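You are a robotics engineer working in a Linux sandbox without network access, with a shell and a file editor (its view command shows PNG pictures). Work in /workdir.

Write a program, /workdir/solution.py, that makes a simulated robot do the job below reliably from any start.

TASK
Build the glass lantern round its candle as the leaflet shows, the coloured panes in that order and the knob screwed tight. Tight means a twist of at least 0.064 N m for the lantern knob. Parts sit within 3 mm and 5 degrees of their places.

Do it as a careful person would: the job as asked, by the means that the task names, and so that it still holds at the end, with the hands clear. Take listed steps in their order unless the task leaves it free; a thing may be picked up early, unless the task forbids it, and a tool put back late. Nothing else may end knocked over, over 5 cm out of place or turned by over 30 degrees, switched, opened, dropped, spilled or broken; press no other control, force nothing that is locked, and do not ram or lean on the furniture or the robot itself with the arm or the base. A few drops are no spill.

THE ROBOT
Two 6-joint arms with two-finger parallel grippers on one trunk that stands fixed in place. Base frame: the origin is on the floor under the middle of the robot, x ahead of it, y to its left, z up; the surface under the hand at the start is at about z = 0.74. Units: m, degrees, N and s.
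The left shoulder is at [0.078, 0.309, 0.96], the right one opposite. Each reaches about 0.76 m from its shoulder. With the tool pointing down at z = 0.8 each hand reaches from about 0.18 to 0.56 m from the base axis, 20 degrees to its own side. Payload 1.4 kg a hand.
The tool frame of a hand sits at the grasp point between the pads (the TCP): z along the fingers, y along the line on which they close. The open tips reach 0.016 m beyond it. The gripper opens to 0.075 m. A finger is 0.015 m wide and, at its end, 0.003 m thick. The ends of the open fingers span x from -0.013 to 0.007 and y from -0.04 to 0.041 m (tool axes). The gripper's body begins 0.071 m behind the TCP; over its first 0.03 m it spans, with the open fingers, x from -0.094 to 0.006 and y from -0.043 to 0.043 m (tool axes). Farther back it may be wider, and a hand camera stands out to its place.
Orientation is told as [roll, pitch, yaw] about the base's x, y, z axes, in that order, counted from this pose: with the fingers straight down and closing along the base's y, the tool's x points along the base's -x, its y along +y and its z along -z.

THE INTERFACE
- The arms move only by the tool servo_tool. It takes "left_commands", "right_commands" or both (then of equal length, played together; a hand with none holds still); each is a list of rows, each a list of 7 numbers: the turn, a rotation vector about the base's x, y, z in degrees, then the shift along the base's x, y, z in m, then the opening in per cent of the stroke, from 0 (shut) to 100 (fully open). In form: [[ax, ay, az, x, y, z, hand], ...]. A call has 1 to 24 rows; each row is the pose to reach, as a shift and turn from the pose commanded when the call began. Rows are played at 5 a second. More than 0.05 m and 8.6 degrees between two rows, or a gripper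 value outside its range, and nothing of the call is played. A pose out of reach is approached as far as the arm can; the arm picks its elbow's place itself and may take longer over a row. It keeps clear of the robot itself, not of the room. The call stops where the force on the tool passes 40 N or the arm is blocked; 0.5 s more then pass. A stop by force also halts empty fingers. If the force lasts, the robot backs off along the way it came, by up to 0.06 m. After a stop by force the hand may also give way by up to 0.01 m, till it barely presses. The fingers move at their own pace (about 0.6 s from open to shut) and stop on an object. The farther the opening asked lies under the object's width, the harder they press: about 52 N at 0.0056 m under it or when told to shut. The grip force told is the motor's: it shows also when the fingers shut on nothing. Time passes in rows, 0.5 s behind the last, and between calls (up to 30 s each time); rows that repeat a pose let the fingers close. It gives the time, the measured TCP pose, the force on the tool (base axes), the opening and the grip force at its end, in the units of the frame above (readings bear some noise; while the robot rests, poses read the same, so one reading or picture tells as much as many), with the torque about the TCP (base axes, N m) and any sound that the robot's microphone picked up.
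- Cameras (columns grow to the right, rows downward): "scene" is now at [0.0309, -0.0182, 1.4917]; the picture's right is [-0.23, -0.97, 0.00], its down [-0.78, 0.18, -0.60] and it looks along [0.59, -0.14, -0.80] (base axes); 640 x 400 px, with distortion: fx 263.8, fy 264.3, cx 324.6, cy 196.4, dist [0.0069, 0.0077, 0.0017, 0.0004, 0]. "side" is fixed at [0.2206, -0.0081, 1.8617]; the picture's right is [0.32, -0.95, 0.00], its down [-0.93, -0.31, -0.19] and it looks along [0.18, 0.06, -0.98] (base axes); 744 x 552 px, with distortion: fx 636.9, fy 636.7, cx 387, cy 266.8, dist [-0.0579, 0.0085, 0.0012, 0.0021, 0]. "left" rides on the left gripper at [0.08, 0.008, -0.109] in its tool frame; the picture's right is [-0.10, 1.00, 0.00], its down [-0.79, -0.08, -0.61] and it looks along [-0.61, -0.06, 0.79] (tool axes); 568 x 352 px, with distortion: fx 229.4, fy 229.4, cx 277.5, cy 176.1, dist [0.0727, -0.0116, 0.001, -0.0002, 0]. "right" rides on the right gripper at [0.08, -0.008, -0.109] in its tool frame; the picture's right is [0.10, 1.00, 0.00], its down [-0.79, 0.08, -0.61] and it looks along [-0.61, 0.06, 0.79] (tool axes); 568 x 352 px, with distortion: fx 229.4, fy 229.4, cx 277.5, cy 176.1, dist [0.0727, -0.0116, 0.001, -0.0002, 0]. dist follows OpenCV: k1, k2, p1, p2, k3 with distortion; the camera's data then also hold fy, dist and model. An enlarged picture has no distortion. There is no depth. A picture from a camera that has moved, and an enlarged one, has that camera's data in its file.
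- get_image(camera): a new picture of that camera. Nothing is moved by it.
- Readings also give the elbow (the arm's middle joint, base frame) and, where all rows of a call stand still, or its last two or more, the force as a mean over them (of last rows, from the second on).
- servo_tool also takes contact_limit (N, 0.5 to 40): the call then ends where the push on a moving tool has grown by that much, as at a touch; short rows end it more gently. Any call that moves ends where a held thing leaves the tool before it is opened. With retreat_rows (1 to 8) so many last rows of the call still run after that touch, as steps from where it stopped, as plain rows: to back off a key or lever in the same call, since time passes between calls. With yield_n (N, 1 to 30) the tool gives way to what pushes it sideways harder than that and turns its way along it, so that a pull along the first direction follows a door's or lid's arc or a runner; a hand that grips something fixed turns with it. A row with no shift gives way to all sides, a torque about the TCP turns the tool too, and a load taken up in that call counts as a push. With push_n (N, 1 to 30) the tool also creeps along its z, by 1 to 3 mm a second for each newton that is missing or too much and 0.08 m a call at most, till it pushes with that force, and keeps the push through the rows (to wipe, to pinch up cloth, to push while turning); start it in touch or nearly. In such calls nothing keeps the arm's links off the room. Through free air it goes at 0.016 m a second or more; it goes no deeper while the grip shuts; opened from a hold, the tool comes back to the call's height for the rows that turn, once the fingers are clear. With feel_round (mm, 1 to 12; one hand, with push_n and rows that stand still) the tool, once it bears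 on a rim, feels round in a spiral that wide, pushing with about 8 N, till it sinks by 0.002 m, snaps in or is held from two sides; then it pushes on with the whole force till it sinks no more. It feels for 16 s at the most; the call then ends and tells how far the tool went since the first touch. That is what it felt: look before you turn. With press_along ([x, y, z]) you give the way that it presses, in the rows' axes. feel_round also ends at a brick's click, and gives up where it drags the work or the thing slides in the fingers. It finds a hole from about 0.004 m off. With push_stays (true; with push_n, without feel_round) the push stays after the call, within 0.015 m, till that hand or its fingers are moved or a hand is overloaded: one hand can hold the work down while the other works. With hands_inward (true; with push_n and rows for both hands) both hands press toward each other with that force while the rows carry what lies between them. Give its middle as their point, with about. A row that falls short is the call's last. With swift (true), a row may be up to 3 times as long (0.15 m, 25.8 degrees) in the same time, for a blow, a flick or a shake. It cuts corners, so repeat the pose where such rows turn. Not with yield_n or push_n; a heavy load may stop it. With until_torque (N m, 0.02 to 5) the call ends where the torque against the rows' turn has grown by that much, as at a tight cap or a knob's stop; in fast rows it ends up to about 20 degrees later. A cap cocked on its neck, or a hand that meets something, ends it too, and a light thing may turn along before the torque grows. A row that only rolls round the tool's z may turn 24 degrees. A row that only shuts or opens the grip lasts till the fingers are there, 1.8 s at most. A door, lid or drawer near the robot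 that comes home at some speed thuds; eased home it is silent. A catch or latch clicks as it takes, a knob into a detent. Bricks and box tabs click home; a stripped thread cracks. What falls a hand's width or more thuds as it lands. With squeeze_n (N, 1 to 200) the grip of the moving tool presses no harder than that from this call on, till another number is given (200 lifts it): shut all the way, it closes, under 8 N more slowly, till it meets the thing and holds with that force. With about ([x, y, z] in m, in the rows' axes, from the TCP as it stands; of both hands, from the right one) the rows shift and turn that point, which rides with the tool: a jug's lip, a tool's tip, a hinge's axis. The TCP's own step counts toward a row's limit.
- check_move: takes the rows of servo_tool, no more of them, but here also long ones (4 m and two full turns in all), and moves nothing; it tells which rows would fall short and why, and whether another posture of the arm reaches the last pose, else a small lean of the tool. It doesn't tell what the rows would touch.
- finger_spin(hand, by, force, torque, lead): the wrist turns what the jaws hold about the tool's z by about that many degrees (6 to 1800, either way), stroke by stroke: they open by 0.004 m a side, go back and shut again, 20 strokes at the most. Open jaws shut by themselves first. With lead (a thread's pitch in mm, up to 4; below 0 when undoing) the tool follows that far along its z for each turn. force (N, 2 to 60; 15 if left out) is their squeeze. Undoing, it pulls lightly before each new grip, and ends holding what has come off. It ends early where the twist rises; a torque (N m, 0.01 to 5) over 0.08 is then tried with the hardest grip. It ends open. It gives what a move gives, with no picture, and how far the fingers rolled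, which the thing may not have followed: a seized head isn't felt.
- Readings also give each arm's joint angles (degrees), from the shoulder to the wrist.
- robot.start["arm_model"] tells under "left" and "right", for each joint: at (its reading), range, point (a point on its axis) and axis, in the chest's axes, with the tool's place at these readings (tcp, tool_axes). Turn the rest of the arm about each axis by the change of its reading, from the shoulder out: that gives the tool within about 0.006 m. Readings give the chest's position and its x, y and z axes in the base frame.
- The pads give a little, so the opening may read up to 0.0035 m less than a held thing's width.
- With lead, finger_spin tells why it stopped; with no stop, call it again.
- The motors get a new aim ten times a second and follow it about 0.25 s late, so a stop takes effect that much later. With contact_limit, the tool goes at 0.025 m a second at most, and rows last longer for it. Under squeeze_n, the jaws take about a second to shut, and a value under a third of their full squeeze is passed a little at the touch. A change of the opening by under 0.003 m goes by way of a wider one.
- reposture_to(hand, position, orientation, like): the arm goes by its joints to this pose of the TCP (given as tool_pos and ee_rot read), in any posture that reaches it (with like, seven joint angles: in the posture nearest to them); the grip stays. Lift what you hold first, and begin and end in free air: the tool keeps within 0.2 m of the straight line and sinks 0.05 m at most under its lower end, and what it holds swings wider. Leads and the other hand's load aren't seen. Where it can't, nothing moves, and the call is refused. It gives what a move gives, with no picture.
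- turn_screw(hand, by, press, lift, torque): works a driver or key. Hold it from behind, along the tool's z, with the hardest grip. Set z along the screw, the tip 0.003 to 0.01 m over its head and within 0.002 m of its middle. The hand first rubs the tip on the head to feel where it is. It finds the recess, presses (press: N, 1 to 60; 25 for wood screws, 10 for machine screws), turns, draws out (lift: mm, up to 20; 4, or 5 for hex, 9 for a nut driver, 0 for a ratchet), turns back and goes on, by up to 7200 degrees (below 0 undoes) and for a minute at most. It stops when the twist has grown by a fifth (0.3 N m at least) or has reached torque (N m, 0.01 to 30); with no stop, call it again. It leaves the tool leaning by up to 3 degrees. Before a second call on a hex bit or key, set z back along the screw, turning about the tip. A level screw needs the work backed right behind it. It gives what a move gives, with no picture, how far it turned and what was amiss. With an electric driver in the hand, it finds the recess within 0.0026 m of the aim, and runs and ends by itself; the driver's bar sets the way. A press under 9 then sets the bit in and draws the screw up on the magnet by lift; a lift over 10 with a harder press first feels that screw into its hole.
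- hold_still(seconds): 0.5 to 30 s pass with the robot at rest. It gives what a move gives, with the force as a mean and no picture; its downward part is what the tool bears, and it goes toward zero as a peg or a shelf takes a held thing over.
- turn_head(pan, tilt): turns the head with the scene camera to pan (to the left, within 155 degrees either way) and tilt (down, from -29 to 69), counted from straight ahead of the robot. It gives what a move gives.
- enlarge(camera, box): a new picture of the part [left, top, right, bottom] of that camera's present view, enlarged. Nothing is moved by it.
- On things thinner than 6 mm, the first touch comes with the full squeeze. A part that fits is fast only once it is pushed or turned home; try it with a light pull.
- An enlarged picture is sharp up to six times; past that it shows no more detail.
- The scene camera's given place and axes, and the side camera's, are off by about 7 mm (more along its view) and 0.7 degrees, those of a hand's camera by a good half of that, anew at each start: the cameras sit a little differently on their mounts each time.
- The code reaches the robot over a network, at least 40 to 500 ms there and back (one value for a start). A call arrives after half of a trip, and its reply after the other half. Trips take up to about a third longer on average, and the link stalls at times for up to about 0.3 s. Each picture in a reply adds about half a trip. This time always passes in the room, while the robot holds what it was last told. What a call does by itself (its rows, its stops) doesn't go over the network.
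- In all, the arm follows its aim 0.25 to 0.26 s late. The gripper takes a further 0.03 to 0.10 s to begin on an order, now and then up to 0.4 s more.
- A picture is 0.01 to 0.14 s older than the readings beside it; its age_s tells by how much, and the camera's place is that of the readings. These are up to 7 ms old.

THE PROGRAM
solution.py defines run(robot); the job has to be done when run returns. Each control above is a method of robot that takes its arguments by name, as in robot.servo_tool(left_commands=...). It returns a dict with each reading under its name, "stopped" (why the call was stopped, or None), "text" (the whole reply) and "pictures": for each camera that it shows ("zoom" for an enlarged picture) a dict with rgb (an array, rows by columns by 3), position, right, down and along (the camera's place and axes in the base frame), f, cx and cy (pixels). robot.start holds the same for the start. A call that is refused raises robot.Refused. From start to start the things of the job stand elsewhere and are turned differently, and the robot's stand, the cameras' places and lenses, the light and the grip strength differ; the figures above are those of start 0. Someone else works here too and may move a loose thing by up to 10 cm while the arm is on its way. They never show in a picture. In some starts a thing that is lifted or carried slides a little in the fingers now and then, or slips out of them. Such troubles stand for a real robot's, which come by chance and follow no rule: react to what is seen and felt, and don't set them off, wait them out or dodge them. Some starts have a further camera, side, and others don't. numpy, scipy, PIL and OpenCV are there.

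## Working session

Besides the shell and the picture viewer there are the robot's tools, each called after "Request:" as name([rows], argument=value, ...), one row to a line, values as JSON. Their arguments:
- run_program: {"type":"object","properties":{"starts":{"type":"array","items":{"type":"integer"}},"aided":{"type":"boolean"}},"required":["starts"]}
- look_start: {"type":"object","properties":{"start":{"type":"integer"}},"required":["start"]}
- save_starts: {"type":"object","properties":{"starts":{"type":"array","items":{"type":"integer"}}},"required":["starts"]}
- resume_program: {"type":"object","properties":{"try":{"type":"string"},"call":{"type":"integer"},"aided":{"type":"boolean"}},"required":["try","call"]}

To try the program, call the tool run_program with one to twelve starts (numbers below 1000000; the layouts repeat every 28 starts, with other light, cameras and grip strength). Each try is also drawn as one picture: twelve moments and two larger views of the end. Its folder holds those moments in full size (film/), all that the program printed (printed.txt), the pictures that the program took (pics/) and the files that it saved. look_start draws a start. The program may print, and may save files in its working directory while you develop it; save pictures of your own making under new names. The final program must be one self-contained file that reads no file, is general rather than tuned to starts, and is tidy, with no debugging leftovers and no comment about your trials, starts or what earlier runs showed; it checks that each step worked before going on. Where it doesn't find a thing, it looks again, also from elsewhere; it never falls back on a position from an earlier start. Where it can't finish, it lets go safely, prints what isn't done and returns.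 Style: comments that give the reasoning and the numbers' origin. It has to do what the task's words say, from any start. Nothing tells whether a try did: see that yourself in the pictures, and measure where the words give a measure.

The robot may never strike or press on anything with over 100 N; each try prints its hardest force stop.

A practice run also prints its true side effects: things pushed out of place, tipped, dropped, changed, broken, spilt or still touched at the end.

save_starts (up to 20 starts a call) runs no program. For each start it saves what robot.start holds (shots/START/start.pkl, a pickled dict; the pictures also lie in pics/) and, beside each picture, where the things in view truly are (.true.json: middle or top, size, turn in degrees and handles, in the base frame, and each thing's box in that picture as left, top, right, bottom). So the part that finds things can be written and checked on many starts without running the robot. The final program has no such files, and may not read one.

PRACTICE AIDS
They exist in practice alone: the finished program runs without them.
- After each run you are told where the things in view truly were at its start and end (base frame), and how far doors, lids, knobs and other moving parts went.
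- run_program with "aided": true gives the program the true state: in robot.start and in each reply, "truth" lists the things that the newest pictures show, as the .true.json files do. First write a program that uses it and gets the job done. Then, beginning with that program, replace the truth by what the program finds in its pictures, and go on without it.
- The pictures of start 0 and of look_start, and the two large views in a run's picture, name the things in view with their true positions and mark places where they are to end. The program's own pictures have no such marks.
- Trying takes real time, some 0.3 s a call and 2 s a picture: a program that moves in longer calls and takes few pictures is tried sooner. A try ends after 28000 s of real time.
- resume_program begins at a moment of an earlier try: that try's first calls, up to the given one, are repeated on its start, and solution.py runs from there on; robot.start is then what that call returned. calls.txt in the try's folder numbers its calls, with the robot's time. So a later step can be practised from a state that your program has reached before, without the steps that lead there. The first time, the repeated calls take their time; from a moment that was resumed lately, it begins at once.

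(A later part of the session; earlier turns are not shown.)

Request:
run_program(starts=[0,58,23,36,26,38,33,14,12,39], aided=true)

```text
start 0: the program ran to its end; ended at 1556 s after 797 calls; force stops 0; side effects: none; picture: runs/024_start0/film.png
truly, at the start (base frame, m): lantern base middle [0.542, -0.06, 0.753], turned -97.0 degrees; grooved post middle [0.377, 0.224, 0.824], turned -99.0 degrees; grooved post middle [0.368, 0.17, 0.824], turned -99.0 degrees; grooved post middle [0.36, 0.117, 0.824], turned -99.0 degrees; grooved post middle [0.351, 0.064, 0.824], turned -99.0 degrees; red glass pane middle [0.558, 0.123, 0.809], turned 4.0 degrees; yellow glass pane middle [0.553, 0.203, 0.809], turned 4.0 degrees; green glass pane middle [0.561, 0.081, 0.809], turned 4.0 degrees; blue glass pane middle [0.556, 0.161, 0.809], turned 4.0 degrees; brass candle cup middle [0.352, -0.295, 0.756], turned 34.0 degrees; cream pillar candle middle [0.4, -0.121, 0.778], turned 85.0 degrees; lantern roof middle [0.505, -0.306, 0.776], turned -71.0 degrees; lantern knob middle [0.449, -0.185, 0.754], turned 88.0 degrees; red centring cap middle [0.524, 0.55, 0.747], turned -90.0 degrees; blue centring cap middle [0.524, 0.635, 0.747], turned -90.0 degrees; post holder middle [0.364, 0.144, 0.752], turned -99.0 degrees
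truly, at the end (base frame, m): lantern base middle [0.392, -0.08, 0.753], turned -85.0 degrees; grooved post middle [0.333, -0.029, 0.826], turned -175.0 degrees; grooved post middle [0.443, -0.021, 0.826], turned -85.0 degrees; grooved post middle [0.341, -0.139, 0.826], turned -176.0 degrees; grooved post middle [0.451, -0.131, 0.826], turned -175.0 degrees; red glass pane middle [0.389, -0.025, 0.827], turned 4.0 degrees; yellow glass pane middle [0.337, -0.084, 0.827], turned -86.0 degrees; green glass pane middle [0.397, -0.135, 0.827], turned 4.0 degrees; blue glass pane middle [0.447, -0.077, 0.827], turned -86.0 degrees; brass candle cup middle [0.392, -0.08, 0.766], turned 64.0 degrees; cream pillar candle middle [0.392, -0.079, 0.793], turned 106.0 degrees; lantern roof middle [0.392, -0.08, 0.928], turned -86.0 degrees; lantern knob middle [0.392, -0.08, 0.969], turned 98.0 degrees; pink face cloth middle [0.43, -0.589, 0.757], its own corners [[0.424, -0.498, 0.743], [0.391, -0.613, 0.743], [0.5, -0.617, 0.753], [0.522, -0.501, 0.743]], 42% lying open; purple votive candle middle [0.374, -0.74, 0.774], turned -90.0 degrees; purple votive candle middle [0.374, -0.815, 0.774], turned -90.0 degrees
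The lantern is built and its knob is tight.

start 58: the program ran to its end; ended at 1003 s after 524 calls; force stops 0; side effects: none; picture: runs/024_start58/film.png
truly, at the start (base frame, m): lantern base middle [0.544, 0.037, 0.753], turned -9.0 degrees; grooved post middle [0.345, 0.352, 0.824], turned -86.0 degrees; grooved post middle [0.348, 0.298, 0.824], turned -86.0 degrees; grooved post middle [0.352, 0.244, 0.824], turned -86.0 degrees; grooved post middle [0.355, 0.19, 0.824], turned -86.0 degrees; red glass pane middle [0.603, 0.263, 0.809], turned 38.0 degrees; yellow glass pane middle [0.554, 0.327, 0.809], turned 38.0 degrees; green glass pane middle [0.629, 0.23, 0.809], turned 38.0 degrees; blue glass pane middle [0.58, 0.293, 0.809], turned 38.0 degrees; brass candle cup middle [0.384, -0.154, 0.756], turned -13.0 degrees; cream pillar candle middle [0.395, 0.058, 0.778], turned -21.0 degrees; lantern roof middle [0.584, -0.167, 0.776], turned 100.0 degrees; lantern knob middle [0.451, -0.145, 0.754], turned -30.0 degrees; post holder middle [0.35, 0.271, 0.752], turned -86.0 degrees; pink face cloth middle [0.43, -0.438, 0.757], its own corners [[0.424, -0.348, 0.743], [0.392, -0.463, 0.743], [0.5, -0.467, 0.753], [0.522, -0.351, 0.743]], 42% lying open; red centring cap middle [0.524, 0.7, 0.747], turned -90.0 degrees
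truly, at the end (base frame, m): lantern base middle [0.499, 0.124, 0.753], turned -66.0 degrees; grooved post middle [0.47, 0.052, 0.826], turned -157.0 degrees; grooved post middle [0.527, 0.197, 0.826], turned -66.0 degrees; grooved post middle [0.426, 0.153, 0.826], turned -156.0 degrees; grooved post middle [0.571, 0.096, 0.826], turned -66.0 degrees; red glass pane middle [0.603, 0.263, 0.809], turned 38.0 degrees; yellow glass pane middle [0.478, 0.175, 0.827], turned 23.0 degrees; green glass pane middle [0.448, 0.103, 0.827], turned -66.0 degrees; blue glass pane middle [0.52, 0.073, 0.827], turned 24.0 degrees; brass candle cup middle [0.499, 0.124, 0.766], turned 35.0 degrees; cream pillar candle middle [0.5, 0.124, 0.793], turned 6.0 degrees; lantern roof middle [0.584, -0.167, 0.776], turned 100.0 degrees; lantern knob middle [0.451, -0.145, 0.754], turned -30.0 degrees; purple votive candle middle [0.374, -0.59, 0.774], turned -90.0 degrees; purple votive candle middle [0.374, -0.665, 0.774], turned -90.0 degrees; pink face cloth middle [0.43, -0.438, 0.757], its own corners [[0.424, -0.348, 0.743], [0.392, -0.463, 0.743], [0.5, -0.467, 0.753], [0.522, -0.351, 0.743]], 42% lying open
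At the red pane: neither hand can take the red pane to its place.
At the red pane: neither hand can take the red pane to its place.
At the red pane: neither hand can take the red pane to its place.
At the red pane: neither hand can take the red pane to its place.
At the red pane: neither hand can take the red pane to its place.
At the red pane: neither hand can take the red pane to its place.
At the red pane: neither hand can take the red pane to its place.
At the red pane: neither hand can take the red pane to its place.
Giving up: the red pane could not be fitted.
Not fitted: red pane, roof, knob.

start 23: the program ran to its end; ended at 2283 s after 986 calls; force stops 0; side effects: none; picture: runs/024_start23/film.png
truly, at the start (base frame, m): lantern base middle [0.528, 0.055, 0.753], turned -7.0 degrees; grooved post middle [0.387, 0.212, 0.824], turned -85.0 degrees; grooved post middle [0.392, 0.159, 0.824], turned -85.0 degrees; grooved post middle [0.397, 0.105, 0.824], turned -85.0 degrees; grooved post middle [0.402, 0.051, 0.824], turned -85.0 degrees; red glass pane middle [0.541, 0.226, 0.809], turned 6.0 degrees; yellow glass pane middle [0.532, 0.305, 0.809], turned 6.0 degrees; green glass pane middle [0.545, 0.184, 0.809], turned 6.0 degrees; blue glass pane middle [0.537, 0.264, 0.809], turned 6.0 degrees; brass candle cup middle [0.605, -0.102, 0.756], turned 124.0 degrees; cream pillar candle middle [0.395, -0.212, 0.778], turned -125.0 degrees; lantern roof middle [0.541, -0.257, 0.776], turned 41.0 degrees; lantern knob middle [0.371, -0.084, 0.754], turned 49.0 degrees; post holder middle [0.395, 0.132, 0.752], turned -85.0 degrees; red centring cap middle [0.474, 0.65, 0.747], turned -90.0 degrees; blue centring cap middle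 [0.474, 0.735, 0.747], turned -90.0 degrees
truly, at the end (base frame, m): lantern base middle [0.329, -0.066, 0.753], turned -7.0 degrees; grooved post middle [0.282, -0.005, 0.826], turned 173.0 degrees; grooved post middle [0.391, -0.019, 0.826], turned -97.0 degrees; grooved post middle [0.267, -0.114, 0.826], turned 173.0 degrees; grooved post middle [0.376, -0.128, 0.826], turned -97.0 degrees; red glass pane middle [0.336, -0.012, 0.827], turned -8.0 degrees; yellow glass pane middle [0.275, -0.059, 0.827], turned -98.0 degrees; green glass pane middle [0.322, -0.121, 0.827], turned -8.0 degrees; blue glass pane middle [0.384, -0.075, 0.827], turned -98.0 degrees; brass candle cup middle [0.328, -0.067, 0.766], turned 141.0 degrees; cream pillar candle middle [0.328, -0.066, 0.793], turned -105.0 degrees; lantern roof middle [0.329, -0.066, 0.928], turned 82.0 degrees; lantern knob middle [0.329, -0.066, 0.969], turned 81.0 degrees; purple votive candle middle [0.324, -0.64, 0.774], turned -90.0 degrees; pink face cloth middle [0.38, -0.489, 0.757], its own corners [[0.374, -0.398, 0.743], [0.341, -0.513, 0.743], [0.45, -0.517, 0.753], [0.472, -0.401, 0.743]], 42% lying open; purple votive candle middle [0.324, -0.715, 0.774], turned -90.0 degrees
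At the yellow pane: the yellow pane does not sit right.
The lantern is built and its knob is tight.

start 36: the program ran to its end; ended at 1475 s after 809 calls; force stops 0; side effects: none; picture: runs/024_start36/film.png
truly, at the start (base frame, m): lantern base middle [0.586, -0.139, 0.753], turned 107.0 degrees; grooved post middle [0.356, 0.193, 0.824], turned -74.0 degrees; grooved post middle [0.371, 0.141, 0.824], turned -74.0 degrees; grooved post middle [0.386, 0.089, 0.824], turned -74.0 degrees; grooved post middle [0.4, 0.037, 0.824], turned -74.0 degrees; red glass pane middle [0.575, 0.092, 0.809], turned 30.0 degrees; yellow glass pane middle [0.535, 0.161, 0.809], turned 30.0 degrees; green glass pane middle [0.596, 0.056, 0.809], turned 30.0 degrees; blue glass pane middle [0.556, 0.125, 0.809], turned 30.0 degrees; brass candle cup middle [0.364, -0.253, 0.756], turned 52.0 degrees; cream pillar candle middle [0.421, -0.1, 0.778], turned -101.0 degrees; lantern roof middle [0.59, -0.328, 0.776], turned 86.0 degrees; lantern knob middle [0.411, -0.354, 0.754], turned 132.0 degrees; red centring cap middle [0.524, 0.55, 0.747], turned -90.0 degrees; post holder middle [0.378, 0.115, 0.752], turned -74.0 degrees; blue centring cap middle [0.524, 0.635, 0.747], turned -90.0 degrees
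truly, at the end (base frame, m): lantern base middle [0.385, -0.08, 0.753], turned 101.0 degrees; grooved post middle [0.321, -0.036, 0.826], turned -169.0 degrees; grooved post middle [0.429, -0.016, 0.826], turned -169.0 degrees; grooved post middle [0.341, -0.145, 0.826], turned -79.0 degrees; grooved post middle [0.449, -0.124, 0.826], turned -79.0 degrees; red glass pane middle [0.376, -0.026, 0.827], turned 10.0 degrees; yellow glass pane middle [0.331, -0.09, 0.827], turned -80.0 degrees; green glass pane middle [0.396, -0.134, 0.827], turned 10.0 degrees; blue glass pane middle [0.439, -0.07, 0.827], turned -80.0 degrees; brass candle cup middle [0.385, -0.082, 0.766], turned 81.0 degrees; cream pillar candle middle [0.386, -0.082, 0.793], turned -98.0 degrees; lantern roof middle [0.385, -0.08, 0.928], turned 100.0 degrees; lantern knob middle [0.385, -0.08, 0.969], turned -149.0 degrees; pink face cloth middle [0.43, -0.589, 0.757], its own corners [[0.424, -0.498, 0.743], [0.391, -0.613, 0.743], [0.5, -0.617, 0.753], [0.522, -0.501, 0.743]], 42% lying open; purple votive candle middle [0.374, -0.74, 0.774], turned -90.0 degrees; purple votive candle middle [0.374, -0.815, 0.774], turned -90.0 degrees
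At the candle: something has been moved.
The lantern is built and its knob is tight.

start 26: the program ran to its end; ended at 1486 s after 840 calls; force stops 0; side effects: none; picture: runs/024_start26/film.png
truly, at the start (base frame, m): lantern base middle [0.428, 0.098, 0.753], turned 90.0 degrees; grooved post middle [0.383, 0.379, 0.824], turned -75.0 degrees; grooved post middle [0.397, 0.327, 0.824], turned -75.0 degrees; grooved post middle [0.411, 0.274, 0.824], turned -75.0 degrees; grooved post middle [0.424, 0.222, 0.824], turned -75.0 degrees; red glass pane middle [0.551, 0.304, 0.809], turned -3.0 degrees; yellow glass pane middle [0.555, 0.384, 0.809], turned -3.0 degrees; green glass pane middle [0.549, 0.262, 0.809], turned -3.0 degrees; blue glass pane middle [0.553, 0.342, 0.809], turned -3.0 degrees; brass candle cup middle [0.341, -0.031, 0.756], turned -147.0 degrees; cream pillar candle middle [0.305, 0.197, 0.778], turned 171.0 degrees; lantern roof middle [0.575, -0.105, 0.776], turned 11.0 degrees; lantern knob middle [0.553, 0.028, 0.754], turned 138.0 degrees; post holder middle [0.404, 0.3, 0.752], turned -75.0 degrees; pane holder middle [0.552, 0.323, 0.754], turned -93.0 degrees; pink face cloth middle [0.38, -0.389, 0.757], its own corners [[0.374, -0.298, 0.743], [0.341, -0.413, 0.743], [0.45, -0.417, 0.753], [0.472, -0.301, 0.743]], 42% lying open
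truly, at the end (base frame, m): lantern base middle [0.339, 0.089, 0.753], turned 90.0 degrees; grooved post middle [0.394, 0.034, 0.826], turned -90.0 degrees; grooved post middle [0.394, 0.145, 0.826], turned -90.0 degrees; grooved post middle [0.284, 0.034, 0.826], turned -180.0 degrees; grooved post middle [0.283, 0.145, 0.826], turned -90.0 degrees; red glass pane middle [0.338, 0.145, 0.827], turned -1.0 degrees; yellow glass pane middle [0.283, 0.089, 0.827], turned -90.0 degrees; green glass pane middle [0.338, 0.034, 0.827], turned 0.0 degrees; blue glass pane middle [0.394, 0.089, 0.827], turned -90.0 degrees; brass candle cup middle [0.338, 0.089, 0.766], turned 150.0 degrees; cream pillar candle middle [0.337, 0.089, 0.793], turned 170.0 degrees; lantern roof middle [0.338, 0.09, 0.928], turned 90.0 degrees; lantern knob middle [0.338, 0.09, 0.969], turned -150.0 degrees; purple votive candle middle [0.324, -0.54, 0.774], turned -90.0 degrees; purple votive candle middle [0.324, -0.615, 0.774], turned -90.0 degrees; pink face cloth middle [0.38, -0.389, 0.757], its own corners [[0.374, -0.298, 0.743], [0.341, -0.413, 0.743], [0.45, -0.417, 0.753], [0.472, -0.301, 0.743]], 42% lying open
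The lantern is built and its knob is tight.

start 38: the program ran to its end; ended at 1585 s after 844 calls; force stops 0; side effects: none; picture: runs/024_start38/film.png
truly, at the start (base frame, m): lantern base middle [0.546, 0.054, 0.753], turned 63.0 degrees; grooved post middle [0.389, 0.251, 0.824], turned -94.0 degrees; grooved post middle [0.385, 0.197, 0.824], turned -94.0 degrees; grooved post middle [0.381, 0.144, 0.824], turned -94.0 degrees; grooved post middle [0.378, 0.09, 0.824], turned -94.0 degrees; red glass pane middle [0.614, 0.259, 0.809], turned -18.0 degrees; yellow glass pane middle [0.638, 0.335, 0.809], turned -18.0 degrees; green glass pane middle [0.601, 0.219, 0.809], turned -18.0 degrees; blue glass pane middle [0.625, 0.295, 0.809], turned -18.0 degrees; brass candle cup middle [0.376, -0.214, 0.756], turned -29.0 degrees; cream pillar candle middle [0.403, 0.006, 0.778], turned -107.0 degrees; lantern roof middle [0.532, -0.16, 0.776], turned 67.0 degrees; lantern knob middle [0.343, -0.079, 0.754], turned 144.0 degrees; post holder middle [0.383, 0.17, 0.752], turned -94.0 degrees; pane holder middle [0.62, 0.277, 0.754], turned -108.0 degrees; pink face cloth middle [0.43, -0.439, 0.757], its own corners [[0.424, -0.348, 0.743], [0.391, -0.463, 0.743], [0.5, -0.467, 0.753], [0.522, -0.351, 0.743]], 42% lying open
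truly, at the end (base frame, m): lantern base middle [0.522, 0.079, 0.753], turned 109.0 degrees; grooved post middle [0.452, 0.114, 0.826], turned -72.0 degrees; grooved post middle [0.487, 0.01, 0.826], turned -162.0 degrees; grooved post middle [0.557, 0.149, 0.826], turned -71.0 degrees; grooved post middle [0.591, 0.044, 0.826], turned -161.0 degrees; red glass pane middle [0.539, 0.027, 0.827], turned 18.0 degrees; yellow glass pane middle [0.574, 0.096, 0.827], turned -72.0 degrees; green glass pane middle [0.504, 0.131, 0.827], turned 18.0 degrees; blue glass pane middle [0.469, 0.062, 0.827], turned -72.0 degrees; brass candle cup middle [0.523, 0.079, 0.766], turned -53.0 degrees; cream pillar candle middle [0.524, 0.079, 0.793], turned -100.0 degrees; lantern roof middle [0.522, 0.079, 0.927], turned 108.0 degrees; lantern knob middle [0.522, 0.079, 0.969], turned -137.0 degrees; purple votive candle middle [0.374, -0.59, 0.774], turned -90.0 degrees; purple votive candle middle [0.374, -0.665, 0.774], turned -90.0 degrees; pink face cloth middle [0.43, -0.439, 0.757], its own corners [[0.424, -0.348, 0.743], [0.391, -0.463, 0.743], [0.5, -0.467, 0.753], [0.522, -0.351, 0.743]], 42% lying open
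At the roof: the right arm stopped in row 9 (right hand): the held thing left the tool; the commanded pose is now the measured one.
The lantern is built and its knob is tight.

start 33: the program ran to its end; ended at 1511 s after 807 calls; force stops 0; side effects: none; picture: runs/024_start33/film.png
truly, at the start (base frame, m): lantern base middle [0.419, -0.072, 0.753], turned -166.0 degrees; grooved post middle [0.343, 0.259, 0.824], turned -105.0 degrees; grooved post middle [0.329, 0.207, 0.824], turned -105.0 degrees; grooved post middle [0.315, 0.155, 0.824], turned -105.0 degrees; grooved post middle [0.301, 0.103, 0.824], turned -105.0 degrees; red glass pane middle [0.475, 0.12, 0.809], turned -15.0 degrees; yellow glass pane middle [0.495, 0.197, 0.809], turned -15.0 degrees; green glass pane middle [0.464, 0.079, 0.809], turned -15.0 degrees; blue glass pane middle [0.485, 0.156, 0.809], turned -15.0 degrees; brass candle cup middle [0.264, -0.23, 0.756], turned 85.0 degrees; cream pillar candle middle [0.407, -0.257, 0.778], turned -24.0 degrees; lantern roof middle [0.537, -0.307, 0.776], turned -11.0 degrees; lantern knob middle [0.34, -0.281, 0.754], turned 9.0 degrees; red centring cap middle [0.424, 0.6, 0.747], turned -90.0 degrees; post holder middle [0.322, 0.181, 0.752], turned -105.0 degrees; green centring cap middle [0.504, 0.6, 0.747], turned -90.0 degrees
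truly, at the end (base frame, m): lantern base middle [0.337, -0.049, 0.753], turned -175.0 degrees; grooved post middle [0.387, 0.01, 0.826], turned -175.0 degrees; grooved post middle [0.277, 0.002, 0.826], turned -175.0 degrees; grooved post middle [0.286, -0.108, 0.826], turned -176.0 degrees; grooved post middle [0.396, -0.099, 0.826], turned -175.0 degrees; red glass pane middle [0.333, 0.006, 0.827], turned 4.0 degrees; yellow glass pane middle [0.282, -0.053, 0.827], turned -86.0 degrees; green glass pane middle [0.341, -0.104, 0.827], turned 4.0 degrees; blue glass pane middle [0.392, -0.046, 0.827], turned -86.0 degrees; brass candle cup middle [0.336, -0.049, 0.766], turned 58.0 degrees; cream pillar candle middle [0.336, -0.048, 0.793], turned 13.0 degrees; lantern roof middle [0.337, -0.049, 0.928], turned 4.0 degrees; lantern knob middle [0.337, -0.049, 0.969], turned 130.0 degrees; pink face cloth middle [0.33, -0.539, 0.757], its own corners [[0.324, -0.448, 0.743], [0.292, -0.563, 0.743], [0.401, -0.567, 0.753], [0.422, -0.451, 0.743]], 42% lying open; purple votive candle middle [0.274, -0.69, 0.774], turned -90.0 degrees; purple votive candle middle [0.274, -0.765, 0.774], turned -90.0 degrees
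At the cup: the right arm fell short.
At the cup: the right arm fell short.
At the cup: the cup is not where it was.
At the cup: the right arm fell short.
At the cup: the right arm fell short.
At the candle: something has been moved.
The lantern is built and its knob is tight.

start 14: the program ran to its end; ended at 1632 s after 931 calls; force stops 0; side effects: none; picture: runs/024_start14/film.png
truly, at the start (base frame, m): lantern base middle [0.561, -0.029, 0.753], turned -168.0 degrees; grooved post middle [0.396, 0.265, 0.824], turned -89.0 degrees; grooved post middle [0.397, 0.211, 0.824], turned -89.0 degrees; grooved post middle [0.398, 0.157, 0.824], turned -89.0 degrees; grooved post middle [0.399, 0.103, 0.824], turned -89.0 degrees; red glass pane middle [0.53, 0.183, 0.809], turned 10.0 degrees; yellow glass pane middle [0.516, 0.262, 0.809], turned 10.0 degrees; green glass pane middle [0.538, 0.142, 0.809], turned 10.0 degrees; blue glass pane middle [0.524, 0.22, 0.809], turned 10.0 degrees; brass candle cup middle [0.346, 0.029, 0.756], turned -151.0 degrees; cream pillar candle middle [0.372, -0.04, 0.778], turned 96.0 degrees; lantern roof middle [0.449, -0.232, 0.776], turned 118.0 degrees; lantern knob middle [0.295, -0.167, 0.754], turned 15.0 degrees; red centring cap middle [0.474, 0.6, 0.747], turned -90.0 degrees; post holder middle [0.398, 0.184, 0.752], turned -89.0 degrees; blue centring cap middle [0.474, 0.685, 0.747], turned -90.0 degrees
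truly, at the end (base frame, m): lantern base middle [0.385, -0.021, 0.753], turned -179.0 degrees; grooved post middle [0.329, 0.034, 0.826], turned -89.0 degrees; grooved post middle [0.439, 0.034, 0.826], turned -89.0 degrees; grooved post middle [0.33, -0.077, 0.826], turned -179.0 degrees; grooved post middle [0.44, -0.076, 0.826], turned -179.0 degrees; red glass pane middle [0.385, 0.034, 0.827], turned 0.0 degrees; yellow glass pane middle [0.33, -0.022, 0.827], turned -90.0 degrees; green glass pane middle [0.385, -0.076, 0.827], turned 0.0 degrees; blue glass pane middle [0.44, -0.021, 0.827], turned -90.0 degrees; brass candle cup middle [0.384, -0.021, 0.766], turned -150.0 degrees; cream pillar candle middle [0.385, -0.021, 0.793], turned 102.0 degrees; lantern roof middle [0.385, -0.021, 0.928], turned 90.0 degrees; lantern knob middle [0.385, -0.021, 0.969], turned 51.0 degrees; purple votive candle middle [0.324, -0.69, 0.774], turned -90.0 degrees; pink face cloth middle [0.38, -0.539, 0.757], its own corners [[0.374, -0.448, 0.743], [0.341, -0.563, 0.743], [0.45, -0.567, 0.753], [0.472, -0.451, 0.743]], 42% lying open; purple votive candle middle [0.324, -0.765, 0.774], turned -90.0 degrees
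At the cup: the base is not where it was.
At the post 4: the post 4 is not where it was.
At the post 4: the post 4 is not where it was.
At the post 4: the post 4 is not where it was.
At the post 4: the post 4 is not where it was.
At the post 4: the post 4 is not where it was.
At the post 4: the post 4 is not where it was.
The lantern is built and its knob is tight.

start 12: the program ran to its end; ended at 1569 s after 872 calls; force stops 0; side effects: none; picture: runs/024_start12/film.png
truly, at the start (base frame, m): lantern base middle [0.538, 0.148, 0.753], turned -81.0 degrees; grooved post middle [0.303, 0.34, 0.824], turned -93.0 degrees; grooved post middle [0.3, 0.286, 0.824], turned -93.0 degrees; grooved post middle [0.298, 0.233, 0.824], turned -93.0 degrees; grooved post middle [0.295, 0.179, 0.824], turned -93.0 degrees; red glass pane middle [0.474, 0.341, 0.809], turned 3.0 degrees; yellow glass pane middle [0.469, 0.42, 0.809], turned 3.0 degrees; green glass pane middle [0.476, 0.299, 0.809], turned 3.0 degrees; blue glass pane middle [0.472, 0.378, 0.809], turned 3.0 degrees; brass candle cup middle [0.336, -0.09, 0.756], turned 71.0 degrees; cream pillar candle middle [0.401, 0.018, 0.778], turned -80.0 degrees; lantern roof middle [0.56, -0.048, 0.776], turned -89.0 degrees; lantern knob middle [0.578, -0.164, 0.754], turned -174.0 degrees; post holder middle [0.299, 0.259, 0.752], turned -93.0 degrees; pane holder middle [0.473, 0.36, 0.754], turned -87.0 degrees; pink face cloth middle [0.38, -0.388, 0.757], its own corners [[0.374, -0.298, 0.743], [0.342, -0.413, 0.743], [0.45, -0.417, 0.753], [0.472, -0.301, 0.743]], 42% lying open
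truly, at the end (base frame, m): lantern base middle [0.428, 0.154, 0.753], turned -82.0 degrees; grooved post middle [0.366, 0.201, 0.826], turned -82.0 degrees; grooved post middle [0.474, 0.216, 0.826], turned -81.0 degrees; grooved post middle [0.381, 0.092, 0.826], turned -82.0 degrees; grooved post middle [0.49, 0.108, 0.826], turned -82.0 degrees; red glass pane middle [0.436, 0.1, 0.827], turned 8.0 degrees; yellow glass pane middle [0.482, 0.161, 0.827], turned -82.0 degrees; green glass pane middle [0.42, 0.209, 0.827], turned 7.0 degrees; blue glass pane middle [0.373, 0.146, 0.827], turned -83.0 degrees; brass candle cup middle [0.427, 0.153, 0.766], turned 171.0 degrees; cream pillar candle middle [0.428, 0.153, 0.793], turned -88.0 degrees; lantern roof middle [0.428, 0.154, 0.927], turned -83.0 degrees; lantern knob middle [0.428, 0.154, 0.969], turned -76.0 degrees; purple votive candle middle [0.324, -0.54, 0.774], turned -90.0 degrees; purple votive candle middle [0.324, -0.615, 0.774], turned -90.0 degrees; pink face cloth middle [0.38, -0.388, 0.757], its own corners [[0.374, -0.298, 0.743], [0.342, -0.413, 0.743], [0.45, -0.417, 0.753], [0.472, -0.301, 0.743]], 42% lying open
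At the post 3: something has been moved.
At the knob: the left arm stopped in row 21 (left hand): the held thing left the tool; the commanded pose is now the measured one.
The lantern is built and its knob is tight.

start 39: the program ran to its end; ended at 1567 s after 837 calls; force stops 0; side effects: none; picture: runs/024_start39/film.png
truly, at the start (base frame, m): lantern base middle [0.509, -0.104, 0.753], turned -36.0 degrees; grooved post middle [0.315, 0.199, 0.824], turned -81.0 degrees; grooved post middle [0.324, 0.146, 0.824], turned -81.0 degrees; grooved post middle [0.332, 0.093, 0.824], turned -81.0 degrees; grooved post middle [0.341, 0.039, 0.824], turned -81.0 degrees; red glass pane middle [0.538, 0.108, 0.809], turned -24.0 degrees; yellow glass pane middle [0.571, 0.18, 0.809], turned -24.0 degrees; green glass pane middle [0.521, 0.069, 0.809], turned -24.0 degrees; blue glass pane middle [0.554, 0.142, 0.809], turned -24.0 degrees; brass candle cup middle [0.342, -0.316, 0.756], turned -34.0 degrees; cream pillar candle middle [0.344, -0.092, 0.778], turned 48.0 degrees; lantern roof middle [0.5, -0.328, 0.776], turned -66.0 degrees; lantern knob middle [0.344, -0.193, 0.754], turned -34.0 degrees; red centring cap middle [0.474, 0.6, 0.747], turned -90.0 degrees; blue centring cap middle [0.474, 0.685, 0.747], turned -90.0 degrees; green centring cap middle [0.554, 0.6, 0.747], turned -90.0 degrees
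truly, at the end (base frame, m): lantern base middle [0.343, -0.086, 0.753], turned -13.0 degrees; grooved post middle [0.302, -0.017, 0.826], turned -103.0 degrees; grooved post middle [0.277, -0.127, 0.826], turned 167.0 degrees; grooved post middle [0.384, -0.153, 0.826], turned 167.0 degrees; grooved post middle [0.41, -0.043, 0.826], turned -13.0 degrees; red glass pane middle [0.356, -0.03, 0.827], turned -14.0 degrees; yellow glass pane middle [0.289, -0.074, 0.827], turned -104.0 degrees; green glass pane middle [0.331, -0.14, 0.827], turned -13.0 degrees; blue glass pane middle [0.397, -0.099, 0.827], turned -104.0 degrees; brass candle cup middle [0.343, -0.086, 0.766], turned -14.0 degrees; cream pillar candle middle [0.343, -0.086, 0.793], turned 45.0 degrees; lantern roof middle [0.343, -0.077, 0.933], turned -16.0 degrees; lantern knob middle [0.343, -0.074, 0.974], turned -10.0 degrees; purple votive candle middle [0.324, -0.69, 0.774], turned -90.0 degrees; pink face cloth middle [0.38, -0.539, 0.757], its own corners [[0.374, -0.448, 0.743], [0.341, -0.563, 0.743], [0.45, -0.567, 0.753], [0.472, -0.451, 0.743]], 42% lying open; purple votive candle middle [0.324, -0.765, 0.774], turned -90.0 degrees
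At the yellow pane: the yellow pane does not sit right.
At the knob: the knob does not sit right.
At the knob: neither hand can take the knob to its place.
At the knob: neither hand can take the knob to its place.
At the knob: neither hand can take the knob to its place.
At the knob: neither hand can take the knob to its place.
At the knob: neither hand can take the knob to its place.
At the knob: neither hand can take the knob to its place.
At the knob: neither hand can take the knob to its place.
Giving up: the knob could not be fitted.
Not fitted: knob.
```

```bash
cd /workdir; wc -l src/*; ls runs | tail -12
```

```text
   11 src/00_head.py
  166 src/10_geometry.py
  233 src/20_shapes.py
   96 src/30_belief.py
  206 src/40_vision.py
  216 src/50_arm.py
  307 src/60_scene.py
  137 src/70_kit.py
  216 src/80_plan.py
  429 src/90_job.py
 2017 total
023_start38
023_start58
024_start0
024_start12
024_start14
024_start23
024_start26
024_start33
024_start36
024_start38
024_start39
024_start58
```

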